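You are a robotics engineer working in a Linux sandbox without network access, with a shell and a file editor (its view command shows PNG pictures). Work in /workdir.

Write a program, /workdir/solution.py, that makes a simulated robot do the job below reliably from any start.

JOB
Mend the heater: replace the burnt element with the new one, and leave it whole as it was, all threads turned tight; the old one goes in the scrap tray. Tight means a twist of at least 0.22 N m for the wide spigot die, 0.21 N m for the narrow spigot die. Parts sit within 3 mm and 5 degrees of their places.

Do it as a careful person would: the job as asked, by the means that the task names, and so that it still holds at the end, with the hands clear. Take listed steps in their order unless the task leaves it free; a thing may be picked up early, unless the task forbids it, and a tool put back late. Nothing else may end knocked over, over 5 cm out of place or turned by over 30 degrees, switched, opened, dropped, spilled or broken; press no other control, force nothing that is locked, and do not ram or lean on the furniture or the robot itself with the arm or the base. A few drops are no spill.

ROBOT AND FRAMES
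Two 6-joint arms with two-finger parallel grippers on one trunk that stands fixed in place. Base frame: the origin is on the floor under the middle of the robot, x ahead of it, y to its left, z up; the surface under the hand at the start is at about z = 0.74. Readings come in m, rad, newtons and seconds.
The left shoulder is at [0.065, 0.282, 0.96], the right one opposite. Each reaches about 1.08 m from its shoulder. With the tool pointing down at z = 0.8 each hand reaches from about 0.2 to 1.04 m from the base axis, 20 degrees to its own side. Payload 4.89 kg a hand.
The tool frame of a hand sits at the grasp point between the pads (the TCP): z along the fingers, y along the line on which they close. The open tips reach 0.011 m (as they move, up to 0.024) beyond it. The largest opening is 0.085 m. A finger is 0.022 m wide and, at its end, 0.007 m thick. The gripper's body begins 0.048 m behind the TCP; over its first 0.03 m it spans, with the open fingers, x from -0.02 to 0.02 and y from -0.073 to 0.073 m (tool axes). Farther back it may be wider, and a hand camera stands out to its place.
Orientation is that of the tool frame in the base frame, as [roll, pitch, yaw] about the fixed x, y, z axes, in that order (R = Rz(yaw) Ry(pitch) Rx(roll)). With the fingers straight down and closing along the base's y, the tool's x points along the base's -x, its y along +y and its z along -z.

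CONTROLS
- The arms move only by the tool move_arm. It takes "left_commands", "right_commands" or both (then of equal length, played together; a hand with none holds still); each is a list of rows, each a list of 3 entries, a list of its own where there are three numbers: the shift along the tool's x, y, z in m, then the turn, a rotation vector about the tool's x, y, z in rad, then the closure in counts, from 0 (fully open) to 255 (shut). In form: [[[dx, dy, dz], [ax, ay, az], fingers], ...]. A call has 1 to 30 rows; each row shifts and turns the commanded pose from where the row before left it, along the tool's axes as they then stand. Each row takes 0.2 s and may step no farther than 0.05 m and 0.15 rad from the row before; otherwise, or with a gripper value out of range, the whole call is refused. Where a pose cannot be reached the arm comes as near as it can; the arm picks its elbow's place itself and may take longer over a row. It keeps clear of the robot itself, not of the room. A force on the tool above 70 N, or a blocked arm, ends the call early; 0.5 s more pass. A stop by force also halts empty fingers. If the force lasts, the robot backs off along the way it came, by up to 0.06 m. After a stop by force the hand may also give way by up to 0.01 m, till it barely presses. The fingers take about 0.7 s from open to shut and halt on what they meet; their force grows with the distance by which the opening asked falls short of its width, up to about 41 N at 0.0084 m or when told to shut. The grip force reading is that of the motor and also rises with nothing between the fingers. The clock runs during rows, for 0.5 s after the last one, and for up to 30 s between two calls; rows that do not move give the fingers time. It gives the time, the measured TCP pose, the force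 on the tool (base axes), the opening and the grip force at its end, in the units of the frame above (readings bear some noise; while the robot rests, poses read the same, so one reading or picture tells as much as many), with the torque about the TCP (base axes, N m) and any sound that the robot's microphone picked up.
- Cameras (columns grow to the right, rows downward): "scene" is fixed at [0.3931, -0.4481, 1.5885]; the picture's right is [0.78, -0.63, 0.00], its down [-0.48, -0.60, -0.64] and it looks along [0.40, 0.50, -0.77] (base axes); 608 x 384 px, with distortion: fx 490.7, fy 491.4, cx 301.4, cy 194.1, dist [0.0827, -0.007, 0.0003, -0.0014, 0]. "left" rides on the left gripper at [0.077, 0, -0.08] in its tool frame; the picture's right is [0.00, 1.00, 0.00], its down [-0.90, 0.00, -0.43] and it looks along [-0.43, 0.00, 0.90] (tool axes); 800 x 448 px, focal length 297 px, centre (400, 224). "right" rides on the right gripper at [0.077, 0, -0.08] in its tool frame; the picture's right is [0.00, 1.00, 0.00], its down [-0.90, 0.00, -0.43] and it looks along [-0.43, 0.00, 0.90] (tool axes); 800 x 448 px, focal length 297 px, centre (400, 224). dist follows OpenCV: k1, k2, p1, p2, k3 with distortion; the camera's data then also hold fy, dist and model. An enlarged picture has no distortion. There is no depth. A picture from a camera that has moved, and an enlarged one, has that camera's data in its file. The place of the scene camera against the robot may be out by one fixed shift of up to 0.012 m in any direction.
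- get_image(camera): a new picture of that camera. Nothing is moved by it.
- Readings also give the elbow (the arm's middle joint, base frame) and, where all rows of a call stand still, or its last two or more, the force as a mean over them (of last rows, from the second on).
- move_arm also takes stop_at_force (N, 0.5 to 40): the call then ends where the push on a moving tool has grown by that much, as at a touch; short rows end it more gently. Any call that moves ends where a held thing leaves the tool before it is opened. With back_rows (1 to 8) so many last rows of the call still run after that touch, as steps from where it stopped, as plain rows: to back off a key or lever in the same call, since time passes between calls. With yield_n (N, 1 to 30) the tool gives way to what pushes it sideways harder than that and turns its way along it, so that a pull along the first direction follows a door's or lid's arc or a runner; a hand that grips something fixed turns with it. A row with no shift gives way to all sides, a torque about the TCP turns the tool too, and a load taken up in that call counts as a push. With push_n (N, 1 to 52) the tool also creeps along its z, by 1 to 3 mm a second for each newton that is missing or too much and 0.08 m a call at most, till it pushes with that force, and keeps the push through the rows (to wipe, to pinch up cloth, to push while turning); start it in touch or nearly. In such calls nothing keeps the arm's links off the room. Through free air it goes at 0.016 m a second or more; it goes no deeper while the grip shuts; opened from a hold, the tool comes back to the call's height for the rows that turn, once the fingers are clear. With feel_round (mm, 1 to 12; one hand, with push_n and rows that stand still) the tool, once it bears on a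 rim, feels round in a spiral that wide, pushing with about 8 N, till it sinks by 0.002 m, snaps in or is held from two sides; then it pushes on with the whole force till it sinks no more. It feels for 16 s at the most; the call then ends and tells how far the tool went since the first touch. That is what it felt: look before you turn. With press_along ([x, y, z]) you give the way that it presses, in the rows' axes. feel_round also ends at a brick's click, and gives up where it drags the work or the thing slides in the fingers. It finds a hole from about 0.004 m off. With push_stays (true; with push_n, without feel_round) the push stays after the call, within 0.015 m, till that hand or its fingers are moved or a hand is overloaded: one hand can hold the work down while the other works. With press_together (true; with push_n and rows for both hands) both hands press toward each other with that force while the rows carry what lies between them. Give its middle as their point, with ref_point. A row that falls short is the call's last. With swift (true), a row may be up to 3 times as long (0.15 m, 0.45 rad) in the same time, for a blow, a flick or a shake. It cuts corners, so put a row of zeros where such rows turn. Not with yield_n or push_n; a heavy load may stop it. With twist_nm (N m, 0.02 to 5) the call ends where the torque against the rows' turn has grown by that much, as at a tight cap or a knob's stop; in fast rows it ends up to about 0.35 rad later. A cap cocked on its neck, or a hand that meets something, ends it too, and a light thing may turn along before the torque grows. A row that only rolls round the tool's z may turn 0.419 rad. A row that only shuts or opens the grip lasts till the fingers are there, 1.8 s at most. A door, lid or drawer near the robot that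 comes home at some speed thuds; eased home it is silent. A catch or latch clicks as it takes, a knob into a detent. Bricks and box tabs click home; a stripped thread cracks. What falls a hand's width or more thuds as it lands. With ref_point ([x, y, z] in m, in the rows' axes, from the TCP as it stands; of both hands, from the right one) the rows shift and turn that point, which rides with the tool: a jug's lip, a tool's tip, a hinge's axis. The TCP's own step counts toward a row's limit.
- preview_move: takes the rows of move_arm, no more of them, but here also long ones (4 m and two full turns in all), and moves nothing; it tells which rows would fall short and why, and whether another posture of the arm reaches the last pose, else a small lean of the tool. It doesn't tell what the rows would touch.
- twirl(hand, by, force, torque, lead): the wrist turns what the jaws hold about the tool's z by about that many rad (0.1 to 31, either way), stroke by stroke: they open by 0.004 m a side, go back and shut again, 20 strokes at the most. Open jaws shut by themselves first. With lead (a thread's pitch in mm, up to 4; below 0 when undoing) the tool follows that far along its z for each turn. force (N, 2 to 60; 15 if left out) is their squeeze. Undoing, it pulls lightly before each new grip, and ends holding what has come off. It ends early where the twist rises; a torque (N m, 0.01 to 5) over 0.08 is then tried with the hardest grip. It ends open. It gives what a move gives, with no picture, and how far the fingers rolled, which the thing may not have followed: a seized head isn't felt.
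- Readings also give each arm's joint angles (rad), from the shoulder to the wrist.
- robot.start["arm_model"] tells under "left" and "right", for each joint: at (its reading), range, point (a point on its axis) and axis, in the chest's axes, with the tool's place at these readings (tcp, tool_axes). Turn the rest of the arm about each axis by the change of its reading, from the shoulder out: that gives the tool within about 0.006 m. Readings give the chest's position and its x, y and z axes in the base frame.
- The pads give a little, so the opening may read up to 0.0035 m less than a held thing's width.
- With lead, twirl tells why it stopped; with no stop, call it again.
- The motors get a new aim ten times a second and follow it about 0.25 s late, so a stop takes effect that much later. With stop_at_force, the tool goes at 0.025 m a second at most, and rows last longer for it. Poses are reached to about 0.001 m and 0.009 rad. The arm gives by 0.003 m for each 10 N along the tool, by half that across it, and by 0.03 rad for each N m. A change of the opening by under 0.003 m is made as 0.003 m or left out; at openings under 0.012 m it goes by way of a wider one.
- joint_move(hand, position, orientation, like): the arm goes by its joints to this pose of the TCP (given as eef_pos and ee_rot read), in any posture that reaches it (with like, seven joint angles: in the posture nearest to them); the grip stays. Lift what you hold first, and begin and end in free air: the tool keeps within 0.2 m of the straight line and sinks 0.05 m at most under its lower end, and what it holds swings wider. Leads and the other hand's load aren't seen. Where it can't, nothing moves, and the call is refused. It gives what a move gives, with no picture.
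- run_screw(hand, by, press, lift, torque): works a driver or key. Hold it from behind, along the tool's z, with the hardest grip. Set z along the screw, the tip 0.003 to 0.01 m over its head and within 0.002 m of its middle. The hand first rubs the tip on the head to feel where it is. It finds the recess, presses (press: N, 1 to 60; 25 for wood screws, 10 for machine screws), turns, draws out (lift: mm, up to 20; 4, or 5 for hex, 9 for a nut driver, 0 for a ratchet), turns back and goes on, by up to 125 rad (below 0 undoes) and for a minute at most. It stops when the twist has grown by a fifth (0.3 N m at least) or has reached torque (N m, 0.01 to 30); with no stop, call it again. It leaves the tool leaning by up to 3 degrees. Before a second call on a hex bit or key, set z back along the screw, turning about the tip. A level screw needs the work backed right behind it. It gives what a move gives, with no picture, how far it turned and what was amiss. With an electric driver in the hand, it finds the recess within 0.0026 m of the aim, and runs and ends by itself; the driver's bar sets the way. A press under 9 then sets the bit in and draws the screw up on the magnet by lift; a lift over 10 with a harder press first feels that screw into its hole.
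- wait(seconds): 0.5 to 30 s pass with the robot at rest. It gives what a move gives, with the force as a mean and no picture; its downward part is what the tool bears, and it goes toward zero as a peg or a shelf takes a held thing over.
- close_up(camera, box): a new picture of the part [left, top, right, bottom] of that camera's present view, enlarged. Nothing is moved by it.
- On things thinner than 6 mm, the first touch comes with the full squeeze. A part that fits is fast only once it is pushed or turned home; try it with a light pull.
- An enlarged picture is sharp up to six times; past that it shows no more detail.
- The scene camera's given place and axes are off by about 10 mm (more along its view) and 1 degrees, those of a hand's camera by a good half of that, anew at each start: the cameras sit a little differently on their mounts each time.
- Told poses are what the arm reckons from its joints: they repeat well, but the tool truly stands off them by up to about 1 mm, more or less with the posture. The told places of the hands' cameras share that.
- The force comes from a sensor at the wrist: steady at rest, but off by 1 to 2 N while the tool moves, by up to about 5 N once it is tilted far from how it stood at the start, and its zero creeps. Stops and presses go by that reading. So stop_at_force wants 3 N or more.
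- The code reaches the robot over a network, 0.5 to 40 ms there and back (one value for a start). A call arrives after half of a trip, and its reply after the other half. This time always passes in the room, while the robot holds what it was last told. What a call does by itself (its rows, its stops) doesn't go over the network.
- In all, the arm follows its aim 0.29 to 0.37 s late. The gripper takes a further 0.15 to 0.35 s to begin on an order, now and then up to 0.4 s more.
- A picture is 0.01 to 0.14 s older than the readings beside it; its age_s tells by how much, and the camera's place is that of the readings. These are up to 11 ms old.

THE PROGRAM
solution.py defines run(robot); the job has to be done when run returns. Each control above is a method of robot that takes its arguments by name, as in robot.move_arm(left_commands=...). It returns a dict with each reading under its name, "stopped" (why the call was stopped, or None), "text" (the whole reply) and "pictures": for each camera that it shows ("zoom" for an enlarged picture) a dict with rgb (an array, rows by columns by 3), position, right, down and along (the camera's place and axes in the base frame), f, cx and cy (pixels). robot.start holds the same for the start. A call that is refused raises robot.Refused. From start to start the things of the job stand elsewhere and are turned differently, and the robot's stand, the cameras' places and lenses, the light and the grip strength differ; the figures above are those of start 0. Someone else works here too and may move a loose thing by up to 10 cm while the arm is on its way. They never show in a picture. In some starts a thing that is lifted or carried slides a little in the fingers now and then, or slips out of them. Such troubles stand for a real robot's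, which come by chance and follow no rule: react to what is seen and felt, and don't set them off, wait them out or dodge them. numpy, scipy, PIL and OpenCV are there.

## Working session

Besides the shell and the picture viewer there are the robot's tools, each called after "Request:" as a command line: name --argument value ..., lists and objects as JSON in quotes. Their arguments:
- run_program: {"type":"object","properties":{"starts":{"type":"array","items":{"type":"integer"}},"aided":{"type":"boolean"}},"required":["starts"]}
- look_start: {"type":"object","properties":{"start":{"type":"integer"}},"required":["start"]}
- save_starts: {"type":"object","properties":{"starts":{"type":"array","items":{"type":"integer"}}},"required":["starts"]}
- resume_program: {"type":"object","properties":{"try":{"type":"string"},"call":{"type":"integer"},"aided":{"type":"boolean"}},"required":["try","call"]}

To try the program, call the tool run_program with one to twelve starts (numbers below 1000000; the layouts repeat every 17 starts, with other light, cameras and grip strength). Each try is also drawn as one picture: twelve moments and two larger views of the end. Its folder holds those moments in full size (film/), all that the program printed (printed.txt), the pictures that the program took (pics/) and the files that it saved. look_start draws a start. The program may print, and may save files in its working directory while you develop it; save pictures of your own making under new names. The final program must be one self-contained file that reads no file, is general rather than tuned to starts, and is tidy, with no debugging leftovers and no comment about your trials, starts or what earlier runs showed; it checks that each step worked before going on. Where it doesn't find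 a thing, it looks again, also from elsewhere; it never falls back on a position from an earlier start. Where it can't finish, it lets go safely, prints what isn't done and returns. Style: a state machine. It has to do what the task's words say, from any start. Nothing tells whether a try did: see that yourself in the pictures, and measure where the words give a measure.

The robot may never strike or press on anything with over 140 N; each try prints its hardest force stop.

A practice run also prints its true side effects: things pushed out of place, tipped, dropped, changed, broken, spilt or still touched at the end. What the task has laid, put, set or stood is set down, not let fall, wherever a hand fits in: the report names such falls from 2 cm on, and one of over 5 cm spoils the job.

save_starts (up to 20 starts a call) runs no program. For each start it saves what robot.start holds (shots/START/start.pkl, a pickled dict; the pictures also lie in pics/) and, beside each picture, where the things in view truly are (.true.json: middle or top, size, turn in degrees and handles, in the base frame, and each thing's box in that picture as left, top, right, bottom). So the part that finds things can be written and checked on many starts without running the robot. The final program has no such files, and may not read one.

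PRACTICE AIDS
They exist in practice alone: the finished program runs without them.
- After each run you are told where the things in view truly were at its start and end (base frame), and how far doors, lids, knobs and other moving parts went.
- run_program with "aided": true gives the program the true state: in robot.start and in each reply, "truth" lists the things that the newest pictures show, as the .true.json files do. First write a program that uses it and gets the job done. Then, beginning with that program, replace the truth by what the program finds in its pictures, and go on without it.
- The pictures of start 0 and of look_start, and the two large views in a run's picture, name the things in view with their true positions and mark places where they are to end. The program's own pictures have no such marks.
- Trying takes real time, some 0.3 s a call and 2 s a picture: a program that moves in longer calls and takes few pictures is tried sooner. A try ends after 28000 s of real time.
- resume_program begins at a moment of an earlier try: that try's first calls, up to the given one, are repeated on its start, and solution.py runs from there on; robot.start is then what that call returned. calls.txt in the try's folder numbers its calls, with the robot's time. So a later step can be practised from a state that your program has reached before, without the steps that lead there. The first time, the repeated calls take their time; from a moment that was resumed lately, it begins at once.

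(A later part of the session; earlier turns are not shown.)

```bash
cd /workdir/dev && cat p3_vision.py
```

```text
# ---------------------------------------------------------------- pictures and fitting

def camera_pose(picture):
    axes = np.stack([picture["right"], picture["down"], picture["along"]], 1)
    return pose(picture["position"], Rotation.from_matrix(axes).as_matrix())


class View:
    """One picture of a hand's camera, with the solids that may stand in its way."""

    def __init__(self, picture, mount_error, hand=()):
        self.rgb = picture["rgb"]
        self.picture = picture  #DEV
        self.told = camera_pose(picture)
        self.camera = self.told @ mount_error
        self.focal = picture["f"]
        self.centre = np.array([picture["cx"], picture["cy"]]) - 0.5
        self.hand, self.blinds = list(hand), list(hand)
        self.outlines_only, self.tolerance = False, 0.4 * MM
        self.smooth = cv2.GaussianBlur(np.sqrt(self.rgb.astype(np.float32) + 8) * 16, (0, 0), 0.8)

    def reduced_to(self, colour_test):
        """The same view with no edges but the outlines of one colour."""
        view = copy.copy(self)
        view.outlines_only, view.tolerance = True, 1.2 * MM
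        mask = colour_test(*np.moveaxis(cv2.GaussianBlur(self.rgb.astype(np.float32), (0, 0), 0.7), 2, 0))
        view.smooth = cv2.GaussianBlur(np.dstack([mask * np.float32(80)] * 3), (0, 0), 1.0)
        return view

    @property
    def eye(self):
        return self.camera[:3, 3]

    def project(self, points, camera=None):
        local = apply(inverse(self.camera if camera is None else camera), points)
        return local[..., :2] / np.maximum(local[..., 2:], 1e-3) * self.focal + self.centre

    def inside(self, pixels, margin=3):
        h, w = self.rgb.shape[:2]
        return ((pixels > margin) & (pixels < (w - 1 - margin, h - 1 - margin))).all(-1)

    def sample(self, pixels, image=None):
        pixels = np.clip(pixels, -9, 9000).astype(np.float32)
        return cv2.remap(self.smooth if image is None else image, pixels[..., 0], pixels[..., 1],
                         cv2.INTER_LINEAR, borderMode=cv2.BORDER_REPLICATE)

    def colour(self, points):
        """The median colour at those of the points that are in sight, or None."""
        pixels = self.project(points)
        seen = self.inside(pixels) & ~hidden(points, self.eye, self.blinds, 0)
        return np.median(self.sample(pixels[None, seen], self.rgb)[0], 0) if seen.any() else None


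class Edges:
    """The edge points of a shape that a view shows, and the picture's edges beside them."""

    def __init__(self, view, shape, T, reach):
        eye = apply(inverse(T), view.eye)
        local = shape.seen_from(eye)
        world = apply(T, local)
        pixels = view.project(world)
        keep = ~hidden(local, eye, shape.solids, -0.4 * MM)
        if view.outlines_only:
            keep &= ~hidden(2 * local - eye, eye, shape.solids, -0.4 * MM)
        self.facing = int(keep.sum())
        keep &= view.inside(pixels)
        keep[keep] = ~hidden(world[keep], view.eye, view.blinds, 1.5 * MM)
        self.view, self.local, self.pixels = view, local[keep], pixels[keep]
        self.count = int(keep.sum())
        self.keep = keep  #DEV
        if self.count == 0:
            return
        world = world[keep]
        along = unit(view.project(world + shape.tangents[keep] @ T[:3, :3].T * 1e-4) - self.pixels)
        self.normals = np.c_[along[:, 1], -along[:, 0]]
        self.scale = view.focal / apply(inverse(view.camera), world)[:, 2]
        self._search(along, reach)

    def _search(self, along, reach):
        span = math.ceil(reach * np.median(self.scale)) + 2
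        steps = np.arange(-span - 1, span + 1.25, 0.5)
        line = self.pixels[:, None] + steps[None, :, None] * self.normals[:, None]
        before, middle, after = (self.view.sample(line + k * along[:, None]) for k in (-1.2, 0, 1.2))
        profile = (before + middle + after) / 3
        slope = np.linalg.norm(profile[:, 2:] - profile[:, :-2], axis=2)
        slant = np.linalg.norm(after - before, axis=2)[:, 1:-1] / 2.4
        left, peak, right = slope[:, :-2], slope[:, 1:-1], slope[:, 2:]
        is_peak = (peak >= left) & (peak > right) & (peak > 2.0) & (slant[:, 1:-1] < 0.5 * peak + 1.0)
        where = steps[2:-2] + 0.25 * (right - left) / np.maximum(2 * peak - left - right, 1e-6) * is_peak
        strength = is_peak * peak ** 2 / (peak ** 2 + 6.0 ** 2)
        near = np.exp(-2.0 * (where / (reach * self.scale[:, None] + 1.5)) ** 2)
        best = (strength * near * peak ** 0.25).argmax(1)
        rows = np.arange(self.count)
        self.found = where[rows, best]
        self.strength = strength[rows, best]

    def support(self):
        """The share of the edges that the picture bears out, in the direction where it is least."""
        hits = self.strength * (np.abs(self.found) < 0.7 + self.view.tolerance * self.scale)
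        expected = self.normals.T @ self.normals + 0.5 * np.eye(2)
        return np.linalg.eigvals(np.linalg.solve(expected, self.normals.T * hits @ self.normals)).real.min()

    def misses(self, T, camera):
        """How far the found edges lie from the shape's, in pixels."""
        shift = self.view.project(apply(T, self.local), camera) - self.pixels
        return self.found - (shift * self.normals).sum(1)


class Fit:
    """Fits a shape's pose to the edges in some views, and on request the camera's mount too.

    The spread says how far the pose may be from the guess, as six standard deviations in the axes
    of the pivot, which is a frame on the shape. The share says how much of the shape is in sight,
    the quality how much of that the pictures bear out.
    """

    def __init__(self, shape, guess, views, spread, reach, pivot=ORIGIN, mount_spread=(), start=None):
        self.shape, self.guess, self.views, self.pivot = shape, guess, views, pivot
        self.spread = np.r_[spread, mount_spread]
        self.x = np.zeros(len(self.spread)) if start is None else start
        self.mount_guess = inverse(views[0].told) @ views[0].camera
        finest = 1.5 * views[0].tolerance
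        while reach > finest:
            self._improve(reach)
            reach *= 0.7
        for _ in range(2):
            self._improve(finest)
        self.pose = self._pose(self.x)
        edges = self._edges(finest)
        self.quality = sum(e.support() for e in edges) / len(views)
        self.share = sum(e.count / e.facing for e in edges) / len(views)

    def _pose(self, x):
        return self.guess @ self.pivot @ nudge(x[:6]) @ inverse(self.pivot)

    def _mount(self, x):
        return self.mount_guess @ nudge(x[6:]) if len(x) > 6 else self.mount_guess

    def _edges(self, reach):
        self.mount_error = self._mount(self.x)
        for view in self.views:
            view.camera = view.told @ self.mount_error
        edges = (Edges(view, self.shape, self._pose(self.x), reach) for view in self.views)
        return [e for e in edges if e.count]

    def _improve(self, reach):
        edges = self._edges(reach)
        if not edges:
            return

        def misses(x):
            T, mount = self._pose(x), self._mount(x)
            return np.concatenate([e.misses(T, e.view.told @ mount) for e in edges])

        scale = np.concatenate([e.scale for e in edges])
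        strength = np.concatenate([e.strength for e in edges])
        r = misses(self.x)
        J = np.stack([(r - misses(self.x + 1e-6 * d)) / 1e-6 for d in np.eye(len(self.x))], 1)
        noise, width = 1.0 + 0.5 * MM * scale, 0.4 + 0.35 * reach * scale
        prior, step = self.spread ** -2.0, np.zeros(len(self.x))
        for _ in range(5):
            weight = strength / noise ** 2 / (1 + ((r - J @ step) / width) ** 2) ** 2
            step = np.linalg.solve(J.T @ (J * weight[:, None]) + np.diag(prior),
                                   J.T @ (weight * r) - prior * self.x)
        self.x = self.x + step


def thorough_fit(shape, guess, views, spread, reach, pivot):
    """The best of several fits from slightly different starts, since glints can mislead one."""
    fits = [Fit(shape, guess, views, spread, reach, pivot)]
    if 0.2 < fits[0].quality < 0.85:
        kicks = np.minimum(spread, [(0, 1.5 * MM, 0, 0, 0, 0), (0, 3 * MM, 0, 0, 0, 0), (0, 0, 0, 0, 0, 0.025)])
        starts = [np.zeros(6)] + [fits[0].x + side * kick for kick in np.unique(kicks, axis=0) for side in (-1, 1)]
        fits += [Fit(shape, guess, views, spread, 2 * MM, pivot, start=start) for start in starts]
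    return max(fits, key=lambda fit: fit.quality + 0.02 * (fit is fits[0]))


def edge_maps(view, xs, ys, z):
    """How strongly the level plane at z shows an edge near each grid point, for 8 directions."""
    cell = xs[1] - xs[0]
    grid = np.stack([*np.meshgrid(xs, ys), np.full((len(ys), len(xs)), z)], -1)
    pixels = view.project(grid)
    blur = 0.3 * cell * view.focal / np.linalg.norm(view.eye - grid.mean((0, 1)))
    flat = view.sample(pixels, cv2.GaussianBlur(view.smooth, (0, 0), max(blur, 0.3)))
    gx, gy = (cv2.Sobel(flat, cv2.CV_32F, *d) / 4 for d in ((1, 0), (0, 1)))
    slopes = [np.linalg.norm(gy * math.cos(a) - gx * math.sin(a), axis=2) for a in np.arange(8) * math.pi / 8]
    maps = []
    for k in range(8):
        clear = np.maximum(slopes[k] - 1.2 * slopes[(k + 4) % 8], 0) ** 2
        near = cv2.dilate(clear / (clear + 12.0 ** 2), np.ones((3, 3)))
        maps.append(np.where(view.inside(pixels), near - 0.6 * cv2.blur(near, (13, 13)), 0.1).astype(np.float32))
    return np.array(maps)


def top_edges(shape, count):
    """Some of the edge points that show from anywhere above, with their directions."""
    middle = shape.points.mean(0)
    keep = np.abs(shape.tangents[:, 2]) < 0.9
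    for side in (X, Y, -X, -Y):
        eye = middle + Z + 0.3 * side
        keep &= ~hidden(shape.seen_from(eye), eye, shape.solids, -0.4 * MM)
    chosen = np.random.default_rng(0).permutation(np.flatnonzero(keep))[:count]
    return shape.seen_from(middle + Z)[chosen], shape.tangents[chosen]


def search(views, shape, centre, radius, yaws, lies):
    """The likeliest poses of a shape within a radius of the centre, the best first.

    Each is one of the lies, put at the centre's level and turned by a yaw in the given range.
    """
    cell, middle = 2 * MM, shape.points.mean(0)
    pad = math.ceil((np.linalg.norm(shape.points - middle, axis=1) + np.abs(shape.radii)).max() / cell) + 1
    n = math.ceil(radius / cell)
    xs, ys = (c + np.arange(-n - pad, n + pad + 1) * cell for c in centre[:2])
    eye = np.mean([view.eye for view in views], 0)

    @functools.lru_cache(maxsize=None)
    def maps(level):
        return np.mean([edge_maps(view, xs, ys, centre[2] + level * cell) for view in views], 0)

    found = []
    for lie in lies:
        lie = moved(lie, -apply(lie, middle) * (1, 1, 0))
        points, tangents = top_edges(Shape().join(shape, lie), 90)
        planes = [maps(round(z / cell)) for z in points[:, 2]]
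        size = np.linalg.norm(points[:, :2], axis=1).max()
        best, best_yaw = np.full((2, 2 * n + 1, 2 * n + 1), -1e9, np.float32)
        for yaw in np.linspace(*yaws, 1 + math.ceil((yaws[1] - yaws[0]) * size / (2.5 * cell))):
            spots, ways = points @ rot(Z, yaw).T, tangents @ rot(Z, yaw).T
            sight = spots + centre - eye
            ways = ways - sight * ways[:, 2:] / sight[:, 2:]
            ways = np.round(np.arctan2(ways[:, 1], ways[:, 0]) * 8 / math.pi).astype(int) % 8
            spots = np.round(spots / cell).astype(int) + pad
            score = sum(plane[w, j:j + 2 * n + 1, i:i + 2 * n + 1]
                        for plane, w, (i, j, _) in zip(planes, ways.tolist(), spots.tolist())) / len(points)
            best_yaw[score > best] = yaw
            best = np.maximum(best, score)
        for j, i in np.argwhere((best == cv2.dilate(best, np.ones((5, 5)))) & (best > 0.2)):
            found.append((best[j, i], (xs[i + pad], ys[j + pad], centre[2], float(best_yaw[j, i])), lie))
    return (flat_pose(*place) @ lie for _, place, lie in sorted(found, key=lambda peak: -peak[0]))
```

```bash
cd /workdir/dev && cat p4_arm.py
```

```text
# ---------------------------------------------------------------- an arm

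def lean_and_yaw(T):
    """Splits a tool's orientation into its lean from straight down and its yaw before leaning."""
    lean = swing(-Z, T[:3, 2])
    return lean, heading(rot(lean, -1) @ T[:3, :3] @ DOWN)


def even_steps(count):
    """Fractions of a way, with a soft start and end, no step of which exceeds 1 / count."""
    speeds = np.ones(max(1, math.ceil(count))) if count <= 1 else np.r_[0.5, np.ones(math.ceil(count - 1)), 0.5]
    return np.cumsum(speeds) / speeds.sum()


class Arm:
    def __init__(self, robot, side):
        self.robot, self.side = robot, side
        start, model = robot.start, robot.start["arm_model"][side]
        chest = pose(start["chest position"], np.array(start["chest axes"]).T)
        self.home = np.array(model["at"])
        self.limits = np.array(model["range"])
        self.pivots = apply(chest, model["point"])
        self.axes = np.array(model["axis"]) @ chest[:3, :3].T
        self.home_tool = chest @ pose(model["tcp"], np.array(model["tool_axes"]).T)
        self.wrist_sense = np.sign(self.axes[-1] @ self.home_tool[:3, 2])
        self.rest = pose((0.52, math.copysign(0.36, self.pivots[0, 1]), 1.03), DOWN)
        self.has_heard_snap = False
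        self.read(start)
        self.closure = 0
        self.first_picture = start["pictures"][side]
        self.mount = inverse(self.tool) @ camera_pose(self.first_picture)
        self.mount_error = ORIGIN
        self.heater_level = None
        self.held = None
        self.grip = None

    def read(self, reply):
        def get(name):
            return np.array(reply[f"{self.side}_{name}"], float)

        self.tool = pose(get("eef_pos"), Rotation.from_euler("xyz", get("ee_rot")).as_matrix())
        self.force, self.torque = get("contact_force"), get("ft_torque")
        self.gap, self.wrist = float(get("finger_gap")), get("joint angles")[-1]
        self.has_heard_snap |= "snap" in reply["text"].partition("heard:")[2].partition("\n")[0]
        self.text = reply["text"]  #DEV

    @property
    def position(self):
        return self.tool[:3, 3]

    @property
    def is_shut(self):
        return self.gap < 6 * MM

    @property
    def has_lost_part(self):
        return self.held is not None and self.is_shut

    # -- reach

    def chain(self, joints):
        """The tool's pose at these joint angles, with a point on each joint's axis and the axes."""
        T, pivots, axes = ORIGIN, [], []
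        for pivot, axis, angle in zip(self.pivots, self.axes, joints - self.home):
            pivots.append(apply(T, pivot))
            axes.append(T[:3, :3] @ axis)
            T = T @ turned(ORIGIN, rot(axis, angle), pivot)
        return T @ self.home_tool, np.array(pivots), np.array(axes)

    def joints_for(self, goal):
        """The joint angles for a tool pose, or None where it is out of comfortable reach."""
        joints = self.home.copy()
        for _ in range(40):
            T, pivots, axes = self.chain(joints)
            miss = np.r_[goal[:3, 3] - T[:3, 3], rotvec(goal[:3, :3] @ T[:3, :3].T)]
            if np.linalg.norm(miss) < 1e-4:
                joints[-1] = wrap(joints[-1])
                spare = np.minimum(joints - self.limits[:, 0], self.limits[:, 1] - joints)
                return joints if (spare[self.axes.any(1)] > 0.11).all() else None
            J = np.c_[np.cross(axes, T[:3, 3] - pivots), axes].T
            step = J.T @ np.linalg.solve(J @ J.T + 1e-5 * np.eye(6), miss)
            joints += step / max(1.0, np.abs(step[:-1]).max() / 0.4)
        return None

    def reaches(self, goal, solids=()):
        """Whether the tool can have this pose while elbow and wrist keep off the solids."""
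        joints = self.joints_for(goal)
        return joints is not None and clearance(self.chain(joints)[1][-4:-1], solids) > 0.085

    def way_to(self, start, goal, wrist, wrist_then):
        """The poses between two poses as a function of the fraction, and the angle turned."""
        (lean, yaw), (lean_then, yaw_then) = lean_and_yaw(start), lean_and_yaw(goal)
        by_wrist = -self.wrist_sense * (wrist_then - wrist)
        turn = by_wrist + wrap(yaw_then - yaw - by_wrist)

        def between(s):
            R = rot(lean + s * (lean_then - lean), 1) @ facing_down(yaw + s * turn)
            return pose(start[:3, 3] + s * (goal[:3, 3] - start[:3, 3]), R)

        return between, abs(turn) + np.linalg.norm(lean_then - lean)

    def path_through(self, stops):
        """Poses a row apart from the tool's pose through the stops, or None if one is out of reach."""
        step, turn_step = (0.025, 0.12) if self.held else (0.045, 0.145)
        path, wrist = [self.tool], self.wrist
        for stop in stops:
            joints = self.joints_for(stop)
            if joints is None:
                return None
            between, angle = self.way_to(path[-1], stop, wrist, joints[-1])
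            count = max(distance(path[-1], stop) / step, angle / turn_step)
            if count > 0.01:
                path += [between(s) for s in even_steps(count)]
            wrist = joints[-1]
        return path

    def body(self, gap=None):
        return hand_shape(round((self.gap if gap is None else gap) / MM))

    def outline(self):
        """Points of the hand and of what it holds, in the tool frame."""
        points = self.body().points[::2]
        if self.held:
            points = np.vstack([points, apply(self.grip, self.held.outline)])
        return points

    # -- moves

    def send(self, steps, **options):
        """Plays rows, given as 6-vectors. Returns whether the robot ended them early."""
        rows = [[[float(v) for v in s[:3]], [float(v) for v in s[3:]], self.closure] for s in steps]
        for first in range(0, len(rows), 30):
            reply = self.robot.move_arm(**{f"{self.side}_commands": rows[first:first + 30]}, **options)
            self.read(reply)
            if self.has_lost_part:
                raise Trouble(f"the {self.held.name} has slipped out of the fingers")
            if reply["stopped"]:
                return True
        return False

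    def wait(self):
        self.read(self.robot.wait(seconds=1))

    def follow(self, path):
        if self.send([offset(a, b) for a, b in zip(path, path[1:])] + [np.zeros(6)]):
            raise Trouble(f"the {self.side} hand was stopped on its way")
        if distance(self.tool, path[-1]) > 0.012:
            raise Trouble(f"the {self.side} hand has not arrived")

    def line_to(self, goal, step):
        """Rows for a short straight way."""
        miss = offset(self.tool, goal)
        count = max(np.linalg.norm(miss[:3]) / step, np.linalg.norm(miss[3:]) / (4 * step))
        path = [self.tool] + [self.tool @ nudge(miss * s) for s in even_steps(count)]
        return [offset(a, b) for a, b in zip(path, path[1:])]

    def settle(self, goal):
        """Brings the tool exactly to a pose close by."""
        for _ in range(3):
            miss = offset(self.tool, goal)
            if np.linalg.norm(miss[:3]) < 0.25 * MM and np.linalg.norm(miss[3:]) < 0.003:
                return
            self.send(self.line_to(goal, 0.012))

    def shift(self, vector, step=0.012, **options):
        count = max(1, math.ceil(np.linalg.norm(vector) / step))
        return self.send([np.r_[self.tool[:3, :3].T @ vector / count, 0, 0, 0]] * count, **options)

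    def approach(self, point, slowly):
        """Moves the tool to a point, the last stretch slowly. Returns whether it met something."""
        way = (point - self.position) @ self.tool[:3, :3]
        length = np.linalg.norm(way)
        slowly = min(slowly, length)
        steps = []
        for stretch, step in ((length - slowly, 4.5 * MM), (slowly, 1.2 * MM)):
            count = math.ceil(stretch / step)
            steps += [np.r_[unit(way) * stretch / count, 0, 0, 0] for _ in range(count)]
        return self.send(steps, stop_at_force=4)

    def lower(self, height, slowly):
        return self.approach(np.array([*self.position[:2], height]), slowly)

    def bear_down(self, force, zero):
        """Presses down step by step, till the force is reached or something snaps home."""
        self.has_heard_snap = False
        for _ in range(14):
            missing = force - (self.force[2] - zero)
            if missing < 1.5 or self.has_heard_snap:
                break
            self.shift(-Z * min(missing * 0.45 * MM, 4 * MM), step=2 * MM)

    def feel_round(self):
        """Lets a part that bears on a rim feel round for its hole and sink in."""
        down = [float(v) for v in -self.tool[2, :3]]
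        self.send([np.zeros(6)] * 3, push_n=8, feel_round=3, press_along=down)

    def room_to_roll(self, direction):
        """How far the wrist can still roll about the tool's z in this direction."""
        return self.limits[-1, 1] - 0.1 - direction * self.wrist_sense * self.wrist

    def roll(self, angle, pitch=0.0, step=0.41, **options):
        count = max(1, math.ceil(abs(angle) / step))
        return self.send([np.array([0, 0, pitch / (2 * math.pi), 0, 0, 1]) * angle / count] * count, **options)

    def set_gap(self, gap):
        closure = round(float(np.interp(gap, GAPS, CLOSURES)))
        if closure != self.closure:
            self.closure = closure
            self.send([np.zeros(6)])

    def let_go(self, gap):
        self.held = None
        self.set_gap(gap)

    # -- pictures

    def picture(self, points=None):
        """A view of the hand's camera; with points, enlarged to show just them."""
        if points is None:
            picture = self.robot.get_image(camera=self.side)["pictures"][self.side]
        else:
            picture = self.robot.close_up(camera=self.side, box=self.frame_for(points))["pictures"]["zoom"]
        return self.view_of(picture)

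    def view_of(self, picture):
        return View(picture, self.mount_error, self.body().solids_at(self.tool)[:6])

    def frame_for(self, points):
        plain = self.first_picture
        size = np.array(plain["rgb"].shape[1::-1], float)
        local = apply(inverse(self.tool @ self.mount @ self.mount_error), points)
        pixels = local[:, :2] / np.maximum(local[:, 2:], 0.02) * plain["f"] + (plain["cx"], plain["cy"])
        low, high = np.clip(pixels.min(0), 0, size), np.clip(pixels.max(0), 0, size)
        frame = size * np.clip(((high - low + 36) / size).max(), 0.25, 1.0)
        corner = np.clip((low + high - frame) / 2, 0, size - frame)
        return [round(v) for v in (*corner, *(corner + frame))]
```

```bash
cd /workdir/dev && cat p5_bench.py
```

```text
# ---------------------------------------------------------------- the things on the bench

TABLE_LEVEL = 0.74
BOARD_THICKNESS = 10 * MM
FIXTURE_HEIGHT = 30 * MM
BOARD = np.array([(-368, -175), (372, 155)]) * MM
STUD_TOP = 34 * MM
TRAY_FLOOR = 4 * MM
TRAY_INSIDE = np.array([103, 43]) * MM
CARRY_HEIGHT = 35 * MM
PARKING_ROOM = 35 * MM
ELBOW_ROOM = 60 * MM

ANY_YAW = (-math.pi, math.pi)
HALF_TURN = (0, math.pi)

# How far a pose may be from its guess: x, y, z in m and the turns about them in rad.
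LEVEL = (6e-3, 6e-3, 0.7e-3, 2e-3, 2e-3, 0.1)
ROUGH = (8e-3, 8e-3, 5e-3, 0.015, 0.015, 0.1)
ASKEW = (6e-3, 6e-3, 6e-3, 0.1, 0.1, 0.1)
IN_FIXTURE = (2e-3, 2e-3, 1e-5, 1e-4, 1e-4, 0.02)
ON_SEAT = (1e-3, 1e-3, 3e-3, 0.01, 0.02, 0.02)
IN_GRIP = (0.5e-3, 0.5e-3, 0.3e-3, 4e-3, 4e-3, 0.01)
BETWEEN_PADS = (3e-3, 1e-3, 1e-3, 4e-3, 4e-3, 0.01)
SLID = (4e-3, 1e-3, 4e-3, 0.02, 0.1, 0.03)
MOUNT = (6e-3, 6e-3, 6e-3, 0.012, 0.012, 0.012)

GOOD_FIT = 0.42
SURE_FIT = 0.5

# The tool's pose in a part's frame, the widths of the part and of the open fingers there, how far
# the tool backs off to be clear of the part, its lean and yaw in degrees, and its drawbacks.
Grasp = collections.namedtuple("Grasp", "tool width opening backing lean yaw cost")
MAKESHIFT_COST = 70


def is_orange(r, g, b):
    return r > 1.08 * g and g > 1.3 * b


def is_red(r, g, b):
    return r > 1.45 * np.maximum(g, b) + 6


def is_dark(r, g, b):
    return max(r, g, b) < 130


def is_brown(r, g, b):
    return r > 1.3 * b and b < 130


def is_pale(r, g, b):
    return min(r, g, b) > 90 and r < 1.5 * b


def is_plain(r, g, b):
    return r < 1.6 * b


def is_any(r, g, b):
    return True


def patch(x, y, z):
    """Nine points of a level face that spans these half lengths, at this height, in mm."""
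    return np.array([(i * x, j * y, z) for i in (-1, 0, 1) for j in (-1, 0, 1)]) * MM


class Thing:
    """Something that can be found by its shape and by the colour of a patch on it.

    Its pose is None while it is not known. A thing with HALF_TURN yaws looks the same from both ends.
    """

    def __init__(self, name, shape, face, colour_test, yaws=ANY_YAW):
        self.name, self.shape, self.face, self.colour_test, self.yaws = name, shape, face, colour_test, yaws
        self.pose = self.last_pose = None

    def looks_right(self, view, T):
        colour = view.colour(apply(T, self.face))
        return colour is not None and self.colour_test(*colour)

    def corners(self, T=None):
        return apply(self.pose if T is None else T, self.shape.corners)

    def rests(self):
        """How it may lie on a level surface."""
        return [ORIGIN]

    def lose(self):
        self.pose, self.last_pose = None, self.pose

    def find(self, T):
        """Takes on a measured pose, keeping the ends as they were if they look the same."""
        last = self.last_pose if self.pose is None else self.pose
        turned_round = self.yaws == HALF_TURN and last is not None and np.trace(last[:3, :2].T @ T[:3, :2]) < 0
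        self.pose = T @ flat_pose(0, 0, 0, math.pi) if turned_round else T


class Part(Thing):
    """A part of the heater, with the hand that usually takes it and its seat. Lengths are in mm.

    The widths tell, for the tool's yaws in degrees, how wide it is between the fingers. These take
    it at one of the grip_xs, with their tips tip_level above its underside.
    """

    threaded = False

    def __init__(self, name, shape, face, colour_test, yaws, side, seat, widths, tip_level, grip_xs=(0,),
                 stands_proud=0):
        super().__init__(name, shape, face, colour_test, yaws)
        self.side, self.seat, self.stands_proud = side, pose(np.array(seat) * MM), stands_proud * MM
        self.outline = np.vstack([shape.corners, shape.points[::4]])
        self.size = np.ptp(shape.corners, axis=0)
        self.is_stubby, self.rolls_over = (self.size[:2] < 3 * self.size[2]).tolist()
        self.grasps = [*self.plain_grasps(widths, tip_level, grip_xs), *self.edgewise_grasps(widths, grip_xs)]
        self.mounted = self.fastened = True
        self.finished = False

    def grasps_at(self, pads, R, width, yaw, cost):
        """The grasps with the middle between the pads at this point, opening wide or sparingly."""
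        tool = pose(pads * MM + R[:, 2] * (11 * MM - tip_reach(width)), R)
        backing = tip_reach(width) - apply(inverse(tool), self.shape.corners)[:, 2].min() + 8 * MM
        lean = round(math.degrees(math.atan2(math.hypot(*R[:2, 2]), -R[2, 2])))
        return [Grasp(tool, width, width + (13 - spared) * MM, backing, lean, yaw, cost + lean + 3 * spared)
                for spared in (0, 6)]

    def plain_grasps(self, widths, tip_level, grip_xs):
        leans = (0, 10, -10, 20, -20, 30, -30, 60, -60) + (90, -90, 120, -120, 150, -150, 180) * self.rolls_over
        for lean, yaw, x, higher in itertools.product(leans, widths, grip_xs, (0, 3)):
            R = rot(Z, math.radians(yaw)) @ rot(Y, math.radians(lean)) @ DOWN
            level = tip_level + higher + 11
            pads = np.array([x, 0, np.interp(abs(lean), (60, 120), (level, self.size[2] / MM - level))])
            cost = 3 * higher + abs(x - grip_xs[0]) + 3 * (widths[0] - widths[yaw])
            yield from self.grasps_at(pads, R, widths[yaw] * MM, yaw, cost)

    def edgewise_grasps(self, widths, grip_xs):
        """Grasps by top and underside, for a part that lies on its edge."""
        for lean, yaw, roll, x in itertools.product((0, 20, -20), widths, (90, -90), grip_xs):
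            R = rot(Z, math.radians(yaw)) @ rot(X, math.radians(roll)) @ rot(Y, math.radians(lean)) @ DOWN
            pads = np.array([x, 0, self.size[2] / MM / 2]) - R[:, 2] * max(widths[yaw] / 2 - 10, 0)
            yield from self.grasps_at(pads, R, self.size[2], yaw, abs(lean) + abs(x - grip_xs[0]))

    def lies(self):
        """How it can be put down: upright, turned part of the way there, or as it is."""
        axes, angles = ((Y, X), (90, -90)) if self.is_stubby else ((X,), (50, -50, 118, -118))
        turns = [rot(axis, angle) for axis in axes for angle in np.radians(angles)]
        as_it_is = rot(Z, -heading(self.pose)) @ self.pose[:3, :3]
        return [self.shape.resting(R) for R in (np.eye(3), *turns, as_it_is)]

    def rests(self):
        if self.last_pose is None or not self.rolls_over:
            return [ORIGIN]
        turns = [rot(X, k * math.pi / 2) for k in range(4)] + [rot(Y, math.pi / 2)] * self.is_stubby
        return [self.shape.resting(R) for R in turns]

    def tumbles(self):
        """The tilts and heights in which it may have come to rest after a fall."""
        most_pitch = math.pi / 2 if self.is_stubby else 0.8
        most_roll = math.pi if self.rolls_over else math.pi / 2
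        pitches, rolls = (np.linspace(-most, most, 1 + 2 * round(most / min(0.3, 0.02 / size)))
                          for most, size in zip((most_pitch, most_roll), self.size))
        return [moved(self.shape.resting(rot(Y, pitch) @ rot(X, roll)), Z * height)
                for pitch, roll, height in itertools.product(pitches, rolls, np.linspace(-0.01, 0.06, 8))]


class Die(Part):
    """A round part that screws onto a stud."""

    threaded = True

    def __init__(self, name, radius, colour_test, x):
        super().__init__(name, die_shape(radius), patch(radius / 3, radius / 3, 27), colour_test, HALF_TURN, "left",
                         seat=(x, 0, 24), widths=dict.fromkeys((0, 45, -45, 90, -90, 135, -135, 180), 2 * radius + 1),
                         tip_level=12, stands_proud=5)

    def find(self, T):
        """Takes on a measured pose, turned about the die's axis so that its y is level, and square if it stands."""
        x, y, z = T[:3, 2]
        towards = rot(Z, math.atan2(y, x))
        R = towards @ rot(Y, math.atan2(math.hypot(x, y), z))
        self.pose = pose(T[:3, 3], R @ towards.T if z > 0.98 else R @ towards if z < -0.98 else R)


class Bench:
    """What is known of the things and where they are."""

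    def __init__(self, arms):
        self.arms = arms
        self.wide = Die("wide die", 19.55, is_orange, 0)
        self.narrow = Die("narrow die", 14.55, is_dark, STUD_PITCH)
        self.shield = Part("heat shield", shield_shape(), patch(10, 15, 22), is_plain, HALF_TURN, "right",
                           seat=(-67.8, 0, 7.2), widths={0: 56, 180: 56, 90: 52, -90: 52}, tip_level=8.5,
                           stands_proud=1.5)
        self.plate = Part("flat plate", plate_shape(), patch(30, 12, 10) + X * 0.01, is_plain, ANY_YAW, "left",
                          seat=(0, 0, 14), widths={180: 48.4, 0: 48.4}, tip_level=2, grip_xs=(20, -5, 45))
        self.burnt, self.new = (
            Part(name, element_shape(), patch(4, 12, 22), test, ANY_YAW, "right",
                 seat=(-68, 0, 6), widths={180: 40, 0: 40, 90: 16, -90: 16}, tip_level=10)
            for name, test in (("burnt element", is_brown), ("new element", is_pale)))
        self.new.mounted = self.new.fastened = False
        self.parts = [self.burnt, self.new, self.plate, self.shield, self.wide, self.narrow]
        self.tray = Thing("scrap tray", tray_shape(), patch(85, 30, 4), is_red, HALF_TURN)
        self.leaflet = Thing("leaflet", leaflet_shape(), patch(0, 200, 5), is_plain)
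        self.heater = Thing("heater", None, patch(9, 9, 54), is_orange)
        self.grooved = grooved_shape()
        self.fixture = Shape().prism(box(-112, 80, -38, 38), -30, 9)
        self.ground = Shape().prism(box(*BOARD.T.ravel() / MM), -50, -30).prism(box(-900, 900, -900, 900), -900, -40)
        self.shunned = []
        self.update_heater()

    def update_heater(self, T=None):
        """Brings the heater's shape, and the poses of the parts on it, up to date."""
        heater = self.heater
        heater.pose = heater.pose if T is None else T
        heater.shape = Shape().join(self.grooved, ORIGIN)
        heater.colour_test = is_orange if self.wide.mounted else is_any
        for part in self.parts:
            if part.mounted:
                proud = Z * (0 if part.fastened else part.stands_proud)
                heater.shape.join(part.shape, moved(part.seat, proud))
                part.pose = None if heater.pose is None else moved(self.seat_of(part), proud)

    def mark(self, part, mounted, fastened=False):
        part.mounted, part.fastened = mounted, fastened
        self.update_heater()

    def seat_of(self, part):
        T = self.heater.pose @ part.seat
        return pose(T[:3, 3]) if part.threaded else T

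    @property
    def mat_level(self):
        return self.heater.pose[2, 3] - FIXTURE_HEIGHT

    def carry_level(self, part, T):
        """How high the part's underside must be lifted from this pose before it is carried."""
        low = part.corners(T)[:, 2].min()
        over_studs = self.heater.pose[2, 3] + STUD_TOP + 6 * MM
        return max(over_studs if low > self.heater.pose[2, 3] else self.mat_level + CARRY_HEIGHT, low + 0.012)

    def lifted(self, part, T):
        return moved(T, Z * (self.carry_level(part, T) - part.corners(T)[:, 2].min()))

    def solids(self, but=()):
        """The solids of all things whose places are known, apart from those named and those held."""
        held = [arm.held for arm in self.arms]
        solids = [s for thing in self.parts + [self.tray, self.leaflet]
                  if thing.pose is not None and thing not in but and thing not in held
                  for s in thing.shape.solids_at(thing.pose)]
        if self.heater.pose is not None and self.heater not in but:
            solids += self.grooved.solids_at(self.heater.pose) + self.fixture.solids_at(self.heater.pose)
        return solids

    def floor(self):
        """The solids of the board and the table."""
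        return [] if self.heater.pose is None else self.ground.solids_at(self.heater.pose)

    # -- judging

    def is_on_seat(self, part, T, proud=0.0):
        """Whether the pose is that of the part's seat, or above it by no more than proud."""
        miss = offset(self.seat_of(part), T)
        miss[2] -= np.clip(miss[2], 0, proud)
        return np.linalg.norm(miss[:3]) < 2.3 * MM and np.linalg.norm(miss[3:]) < 0.045

    def is_on_board(self, points):
        local = apply(inverse(self.heater.pose), points)[:, :2]
        return ((local > BOARD[0] + 0.02) & (local < BOARD[1] - 0.02)).all()

    def is_in_tray(self, part):
        corners = apply(inverse(self.tray.pose), part.corners())
        return (np.abs(corners[:, :2]) < TRAY_INSIDE).all() and corners[:, 2].max() < TRAY_FLOOR + part.size[2] + 4 * MM

    def lies_well(self, part):
        """Whether a loose part stands upright on the board or table, and touches nothing else."""
        return (part.pose[2, 2] > 0.99 and part.corners()[:, 2].min() < self.mat_level + 2.5 * MM
                and not self.is_in_tray(part)
                and clearance(apply(part.pose, part.outline), self.solids(but=[part])) > 2 * MM)

    def neighbours(self, part):
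        """The loose parts close to this one, the nearest first."""
        points = apply(part.pose, part.outline)
        gaps = {other: clearance(points, other.shape.solids_at(other.pose))
                for other in self.parts if not (other is part or other.mounted or other.finished)}
        return sorted((other for other in gaps if gaps[other] < ELBOW_ROOM), key=gaps.get)

    # -- measuring

    def view_for(self, view, thing):
        """The view made ready for measuring one thing: the others may hide parts of it."""
        view = view.reduced_to(thing.colour_test) if thing is self.tray else copy.copy(view)
        but = [thing, self.heater] + [p for p in self.parts if p.mounted and thing is self.heater]
        view.blinds = view.hand + self.solids(but)
        for arm in self.arms:
            if arm.held not in (None, thing):
                view.blinds += arm.held.shape.solids_at(arm.tool @ arm.grip)
        return view

    def share_in_sight(self, view, thing):
        edges = Edges(self.view_for(view, thing), thing.shape, thing.pose, 1 * MM)
        return edges.count / edges.facing

    def fit(self, views, thing, *tries, reach=4 * MM, pivot=ORIGIN):
        """The best sound fit from (guess, spread) pairs, or None. A later pair must fit clearly better."""
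        views, best = [self.view_for(view, thing) for view in views], None
        for guess, spread in tries:
            fit = thorough_fit(thing.shape, guess, views, spread, reach, pivot)
            note_fit(views, thing, guess, spread, fit)  #DEV
            if best is None or fit.quality > best.quality + 0.06:
                best = fit
            if best.quality > 0.8:
                break
        return best if best.quality > GOOD_FIT and best.share > 0.3 else None

    def fit_loose(self, views, thing, guess):
        """Fits a thing that lies flat on the table, the board or the tray's floor, or in some other way."""
        flats = [flat_pose(*guess[:2, 3], self.mat_level + step, heading(guess))
                 for step in (-BOARD_THICKNESS, 0, TRAY_FLOOR)]
        tries = [(flat, LEVEL) for flat in flats if guess[2, 2] > 0.99 and distance(flat, guess) < 2 * MM]
        fit = self.fit(views, thing, *tries, (guess, ASKEW), reach=5 * MM)
        return fit if fit and self.is_plausible(views, thing, fit.pose) else None

    def is_plausible(self, views, thing, T):
        """Whether a loose thing at this pose has its own colour, and cuts into nothing."""
        colours = [self.view_for(view, thing).colour(apply(T, thing.face)) for view in views]
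        matches = [thing.colour_test(*colour) for colour in colours if colour is not None]
        others = self.solids(but=[thing, self.heater, self.leaflet]) + self.floor()
        return (any(matches) or not matches) and clearance(apply(T, thing.shape.points), others) > -3 * MM

    def spot(self, views, thing, centre, radius, spread=None, lies=(ORIGIN,)):
        """The best fit of a thing anywhere within a radius of the centre, or None."""
        ready, tried, fits = [self.view_for(view, thing) for view in views], [], []
        for T in itertools.islice(search(ready, thing.shape, np.array(centre), radius, thing.yaws, lies), 3000):
            points = apply(T, thing.shape.points[::10])
            if (not any(thing.looks_right(view, T) for view in ready)
                    or any(np.linalg.norm(points - other, axis=1).max() < 0.012 for other in tried)):
                continue
            tried.append(points)
            fit = self.fit(views, thing, (T, spread), reach=5 * MM) if spread else self.fit_loose(views, thing, T)
            if fit and fit.share > 0.45:
                fits.append(fit)
            if len(tried) > 4 + math.sqrt(len(lies)) or fits and fits[-1].quality > 0.7:
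                break
        return max(fits, key=lambda fit: fit.quality, default=None)

    # -- planning

    def obstacles_for(self, arm):
        other = next(a for a in self.arms if a is not arm)
        return self.solids() + self.floor() + other.body().solids_at(other.tool)

    def travel(self, arm, goal):
        """Moves the tool to a pose by a short way that keeps well clear of everything."""
        solids, outline = self.obstacles_for(arm), arm.outline()

        def room(T):
            return clearance(apply(T, outline), solids)

        least = min(4 * MM, room(arm.tool), room(goal)) - 1 * MM
        best, best_cost = None, math.inf
        for length, stops in sorted(routes(arm.tool, goal), key=lambda route: route[0]):
            path = arm.path_through(stops) if length < best_cost else None
            if path is None:
                continue
            poses = [a @ nudge(offset(a, b) * s) for a, b in zip(path, path[1:]) for s in (1 / 3, 2 / 3, 1)]
            rooms = np.array([room(T) for T in poses] + [1.0])
            cost = length + 2.0 * np.maximum(0.016 - rooms, 0).sum()
            if rooms.min() > least and cost < best_cost:
                best, best_cost = path, cost
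        if best is None:
            raise Trouble(f"the {arm.side} hand has no clear way")
        arm.follow(best)

    def vantage(self, arm, T, target):
        """The pose, or one drawn back towards the arm's shoulder, that is clear and within reach."""
        back = unit((arm.pivots[0] - target) * (1, 1, 0))
        solids, outline = self.obstacles_for(arm), arm.outline()
        for shift, lean in ((0, 0), (20, 0), (40, 0), (40, 10), (40, 20), (40, 30), (40, 40)):
            drawn = moved(turned(T, rot(np.cross(Z, back), math.radians(lean)), target), back * shift * MM)
            if clearance(apply(drawn, outline), solids) > 0.012 and arm.reaches(drawn):
                return drawn
        raise Trouble(f"the {arm.side} hand cannot get a view")

    def can_work(self, arm, part, place, grasp):
        """Whether the hand fits round the part at this place, and can come and go with and without it."""
        tool = place @ grasp.tool
        if tool[2, 2] > -0.42:
            return False
        before, hand = tool @ pose(-Z * grasp.backing), arm.body(grasp.opening).points
        points = np.vstack([apply(tool, hand), apply(before, hand), apply(tool, arm.body(grasp.width).points)])
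        leaflet = self.leaflet.shape.solids_at(self.leaflet.pose)
        return (clearance(points, self.solids(but=[part]) + self.floor()) > 0.5 * MM
                and clearance(points, leaflet) > 0.012
                and clearance(apply(grasp.tool, hand), part.shape.solids) > 0.5 * MM
                and all(arm.reaches(T, self.floor() + leaflet)
                        for T in (tool, before, self.lifted(part, place) @ grasp.tool)))

    def free_spots(self, part, lie):
        """Poses for the part on the bare board, the handiest first. One that stays awkward is turned, for a change."""
        solids = self.solids(but=[part])
        grid = itertools.product(np.arange(-0.30, 0.27, 0.015), np.arange(-0.12, 0.135, 0.015), [-FIXTURE_HEIGHT])
        shoulder = next(arm.pivots[0] for arm in self.arms if arm.side == part.side)
        places = sorted(apply(self.heater.pose, list(grid)),
                        key=lambda p: np.linalg.norm(p - part.pose[:3, 3]) + 0.4 * np.abs(p - shoulder).sum())
        stays_awkward = lie[2, 2] < 0.9 and abs(lie[2, 2] - part.pose[2, 2]) < 0.3
        for turn in np.radians(np.roll((0, 90, -90, 180, 45, -45, 135, -135), -stays_awkward.astype(int))):
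            spots = []
            for place in places:
                T = flat_pose(*place, heading(part.pose) + turn) @ lie
                if any(distance(T, spot) < 0.04 for spot in spots):
                    continue
                points = apply(T, part.outline)
                if (self.is_on_board(points) and clearance(points, solids) > PARKING_ROOM
                        and clearance(points, self.shunned) > ELBOW_ROOM + 0.01):
                    spots.append(T)
            yield from spots

    def tray_spots(self, part):
        """Poses for the part in the middle of the tray, with the same face up as now."""
        lie = part.shape.resting(rot(X, math.pi * (part.pose[2, 2] < -0.5)))
        corners = apply(lie, part.shape.corners)
        lie = moved(lie, (corners.min(0) + corners.max(0)) * (-0.5, -0.5, 0))
        floor = self.tray.pose[:3, 3] + Z * TRAY_FLOOR
        return [flat_pose(*floor, heading(self.tray.pose) + yaw) @ lie for yaw in HALF_TURN]

    def ways_out(self, part):
        """Level shifts that slide the part into the open without running into anything, the best first."""
        solids, points = self.solids(but=[part]), apply(part.pose, part.outline)
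        handle = apply(part.pose, [part.grasps[0].tool[:3, 3] * (1, 1, 0)])
        least = min(clearance(points, solids), 0) - 1 * MM
        along = math.atan2(part.pose[1, 0], part.pose[0, 0])
        shifts = [rot(Z, along + k * math.pi / 12) @ X * length for length in (0.03, 0.06, 0.09) for k in range(24)]

        def merit(shift):
            off_board = not self.is_on_board(points + shift)
            return min(clearance(handle + shift, solids), 0.07) - 0.1 * np.linalg.norm(shift) - 0.02 * off_board

        for shift in sorted(shifts, key=merit, reverse=True):
            if all(clearance(points + shift * s, solids) > least for s in np.linspace(0, 1, 10)):
                yield shift

    def pushing_start(self, arm, part, shift):
        """A tool pose behind the part from which the shut fingers can push it by this shift, or None."""
        hand, way, solids = arm.body(0).points, unit(shift), self.solids(but=[part]) + self.floor()
        points, body = apply(part.pose, part.outline), part.shape.solids_at(part.pose)
        middle, level = points.mean(0), points[:, 2].min() + 3.5 * MM
        back = unit((arm.pivots[0] - middle) * (1, 1, 0))
        for lean, aside, turn in itertools.product((0, 0.45), (0, 10 * MM, -10 * MM), np.radians((0, 180, 90, -90))):
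            R = rot(np.cross(Z, back), lean) @ facing_down(math.atan2(way[1], way[0]) + turn)
            tool = pose(middle + np.cross(Z, way) * aside - R[:, 2] * tip_reach(0), R)
            tool = moved(tool, Z * (level - apply(tool, hand)[:, 2].min()))
            run_up = (moved(tool, -way * gap) for gap in np.arange(0.13, 0, -2 * MM))
            tool = next((T for T in run_up if clearance(apply(T, hand), body) < 5 * MM), tool)
            stops = [moved(tool, shift * s) for s in np.linspace(0, 1.1, 6)] + [moved(tool, Z * 0.04)]
            if (all(clearance(apply(T, hand), solids) > 2 * MM for T in stops)
                    and all(arm.reaches(T, self.floor()) for T in stops)):
                return tool
        return None


def slides_in_fingers():
    """Ways in which a part may have slid and swung between the pads, in the tool frame."""
    for pitch, x, z in itertools.product((0, 0.15, -0.15, 0.3, -0.3), (0, 7, -7), (0, 7)):
        yield moved(turned(ORIGIN, rot(Y, pitch), Z * 0.015), np.array([x, 0, z]) * MM)


def routes(start, goal):
    """Ways from pose to pose, as their lengths and stops: straight, or up, across and down."""
    top = max(start[2, 3], goal[2, 3])
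    ways = [[goal]]
    for rise in (0, 0.012, 0.025, 0.045, 0.075, 0.12):
        up, over = (moved(T, Z * (top + rise - T[2, 3])) for T in (start, goal))
        near_up, near_over = moved(up, -X * 0.1), moved(over, -X * 0.1)
        ways += [[up, over, goal], [up, goal], [over, goal], [up, near_up, near_over, over, goal]]
    for stops in ways:
        places = np.array([T[:3, 3] for T in [start] + stops])
        yield np.linalg.norm(np.diff(places, axis=0), axis=1).sum(), stops
```

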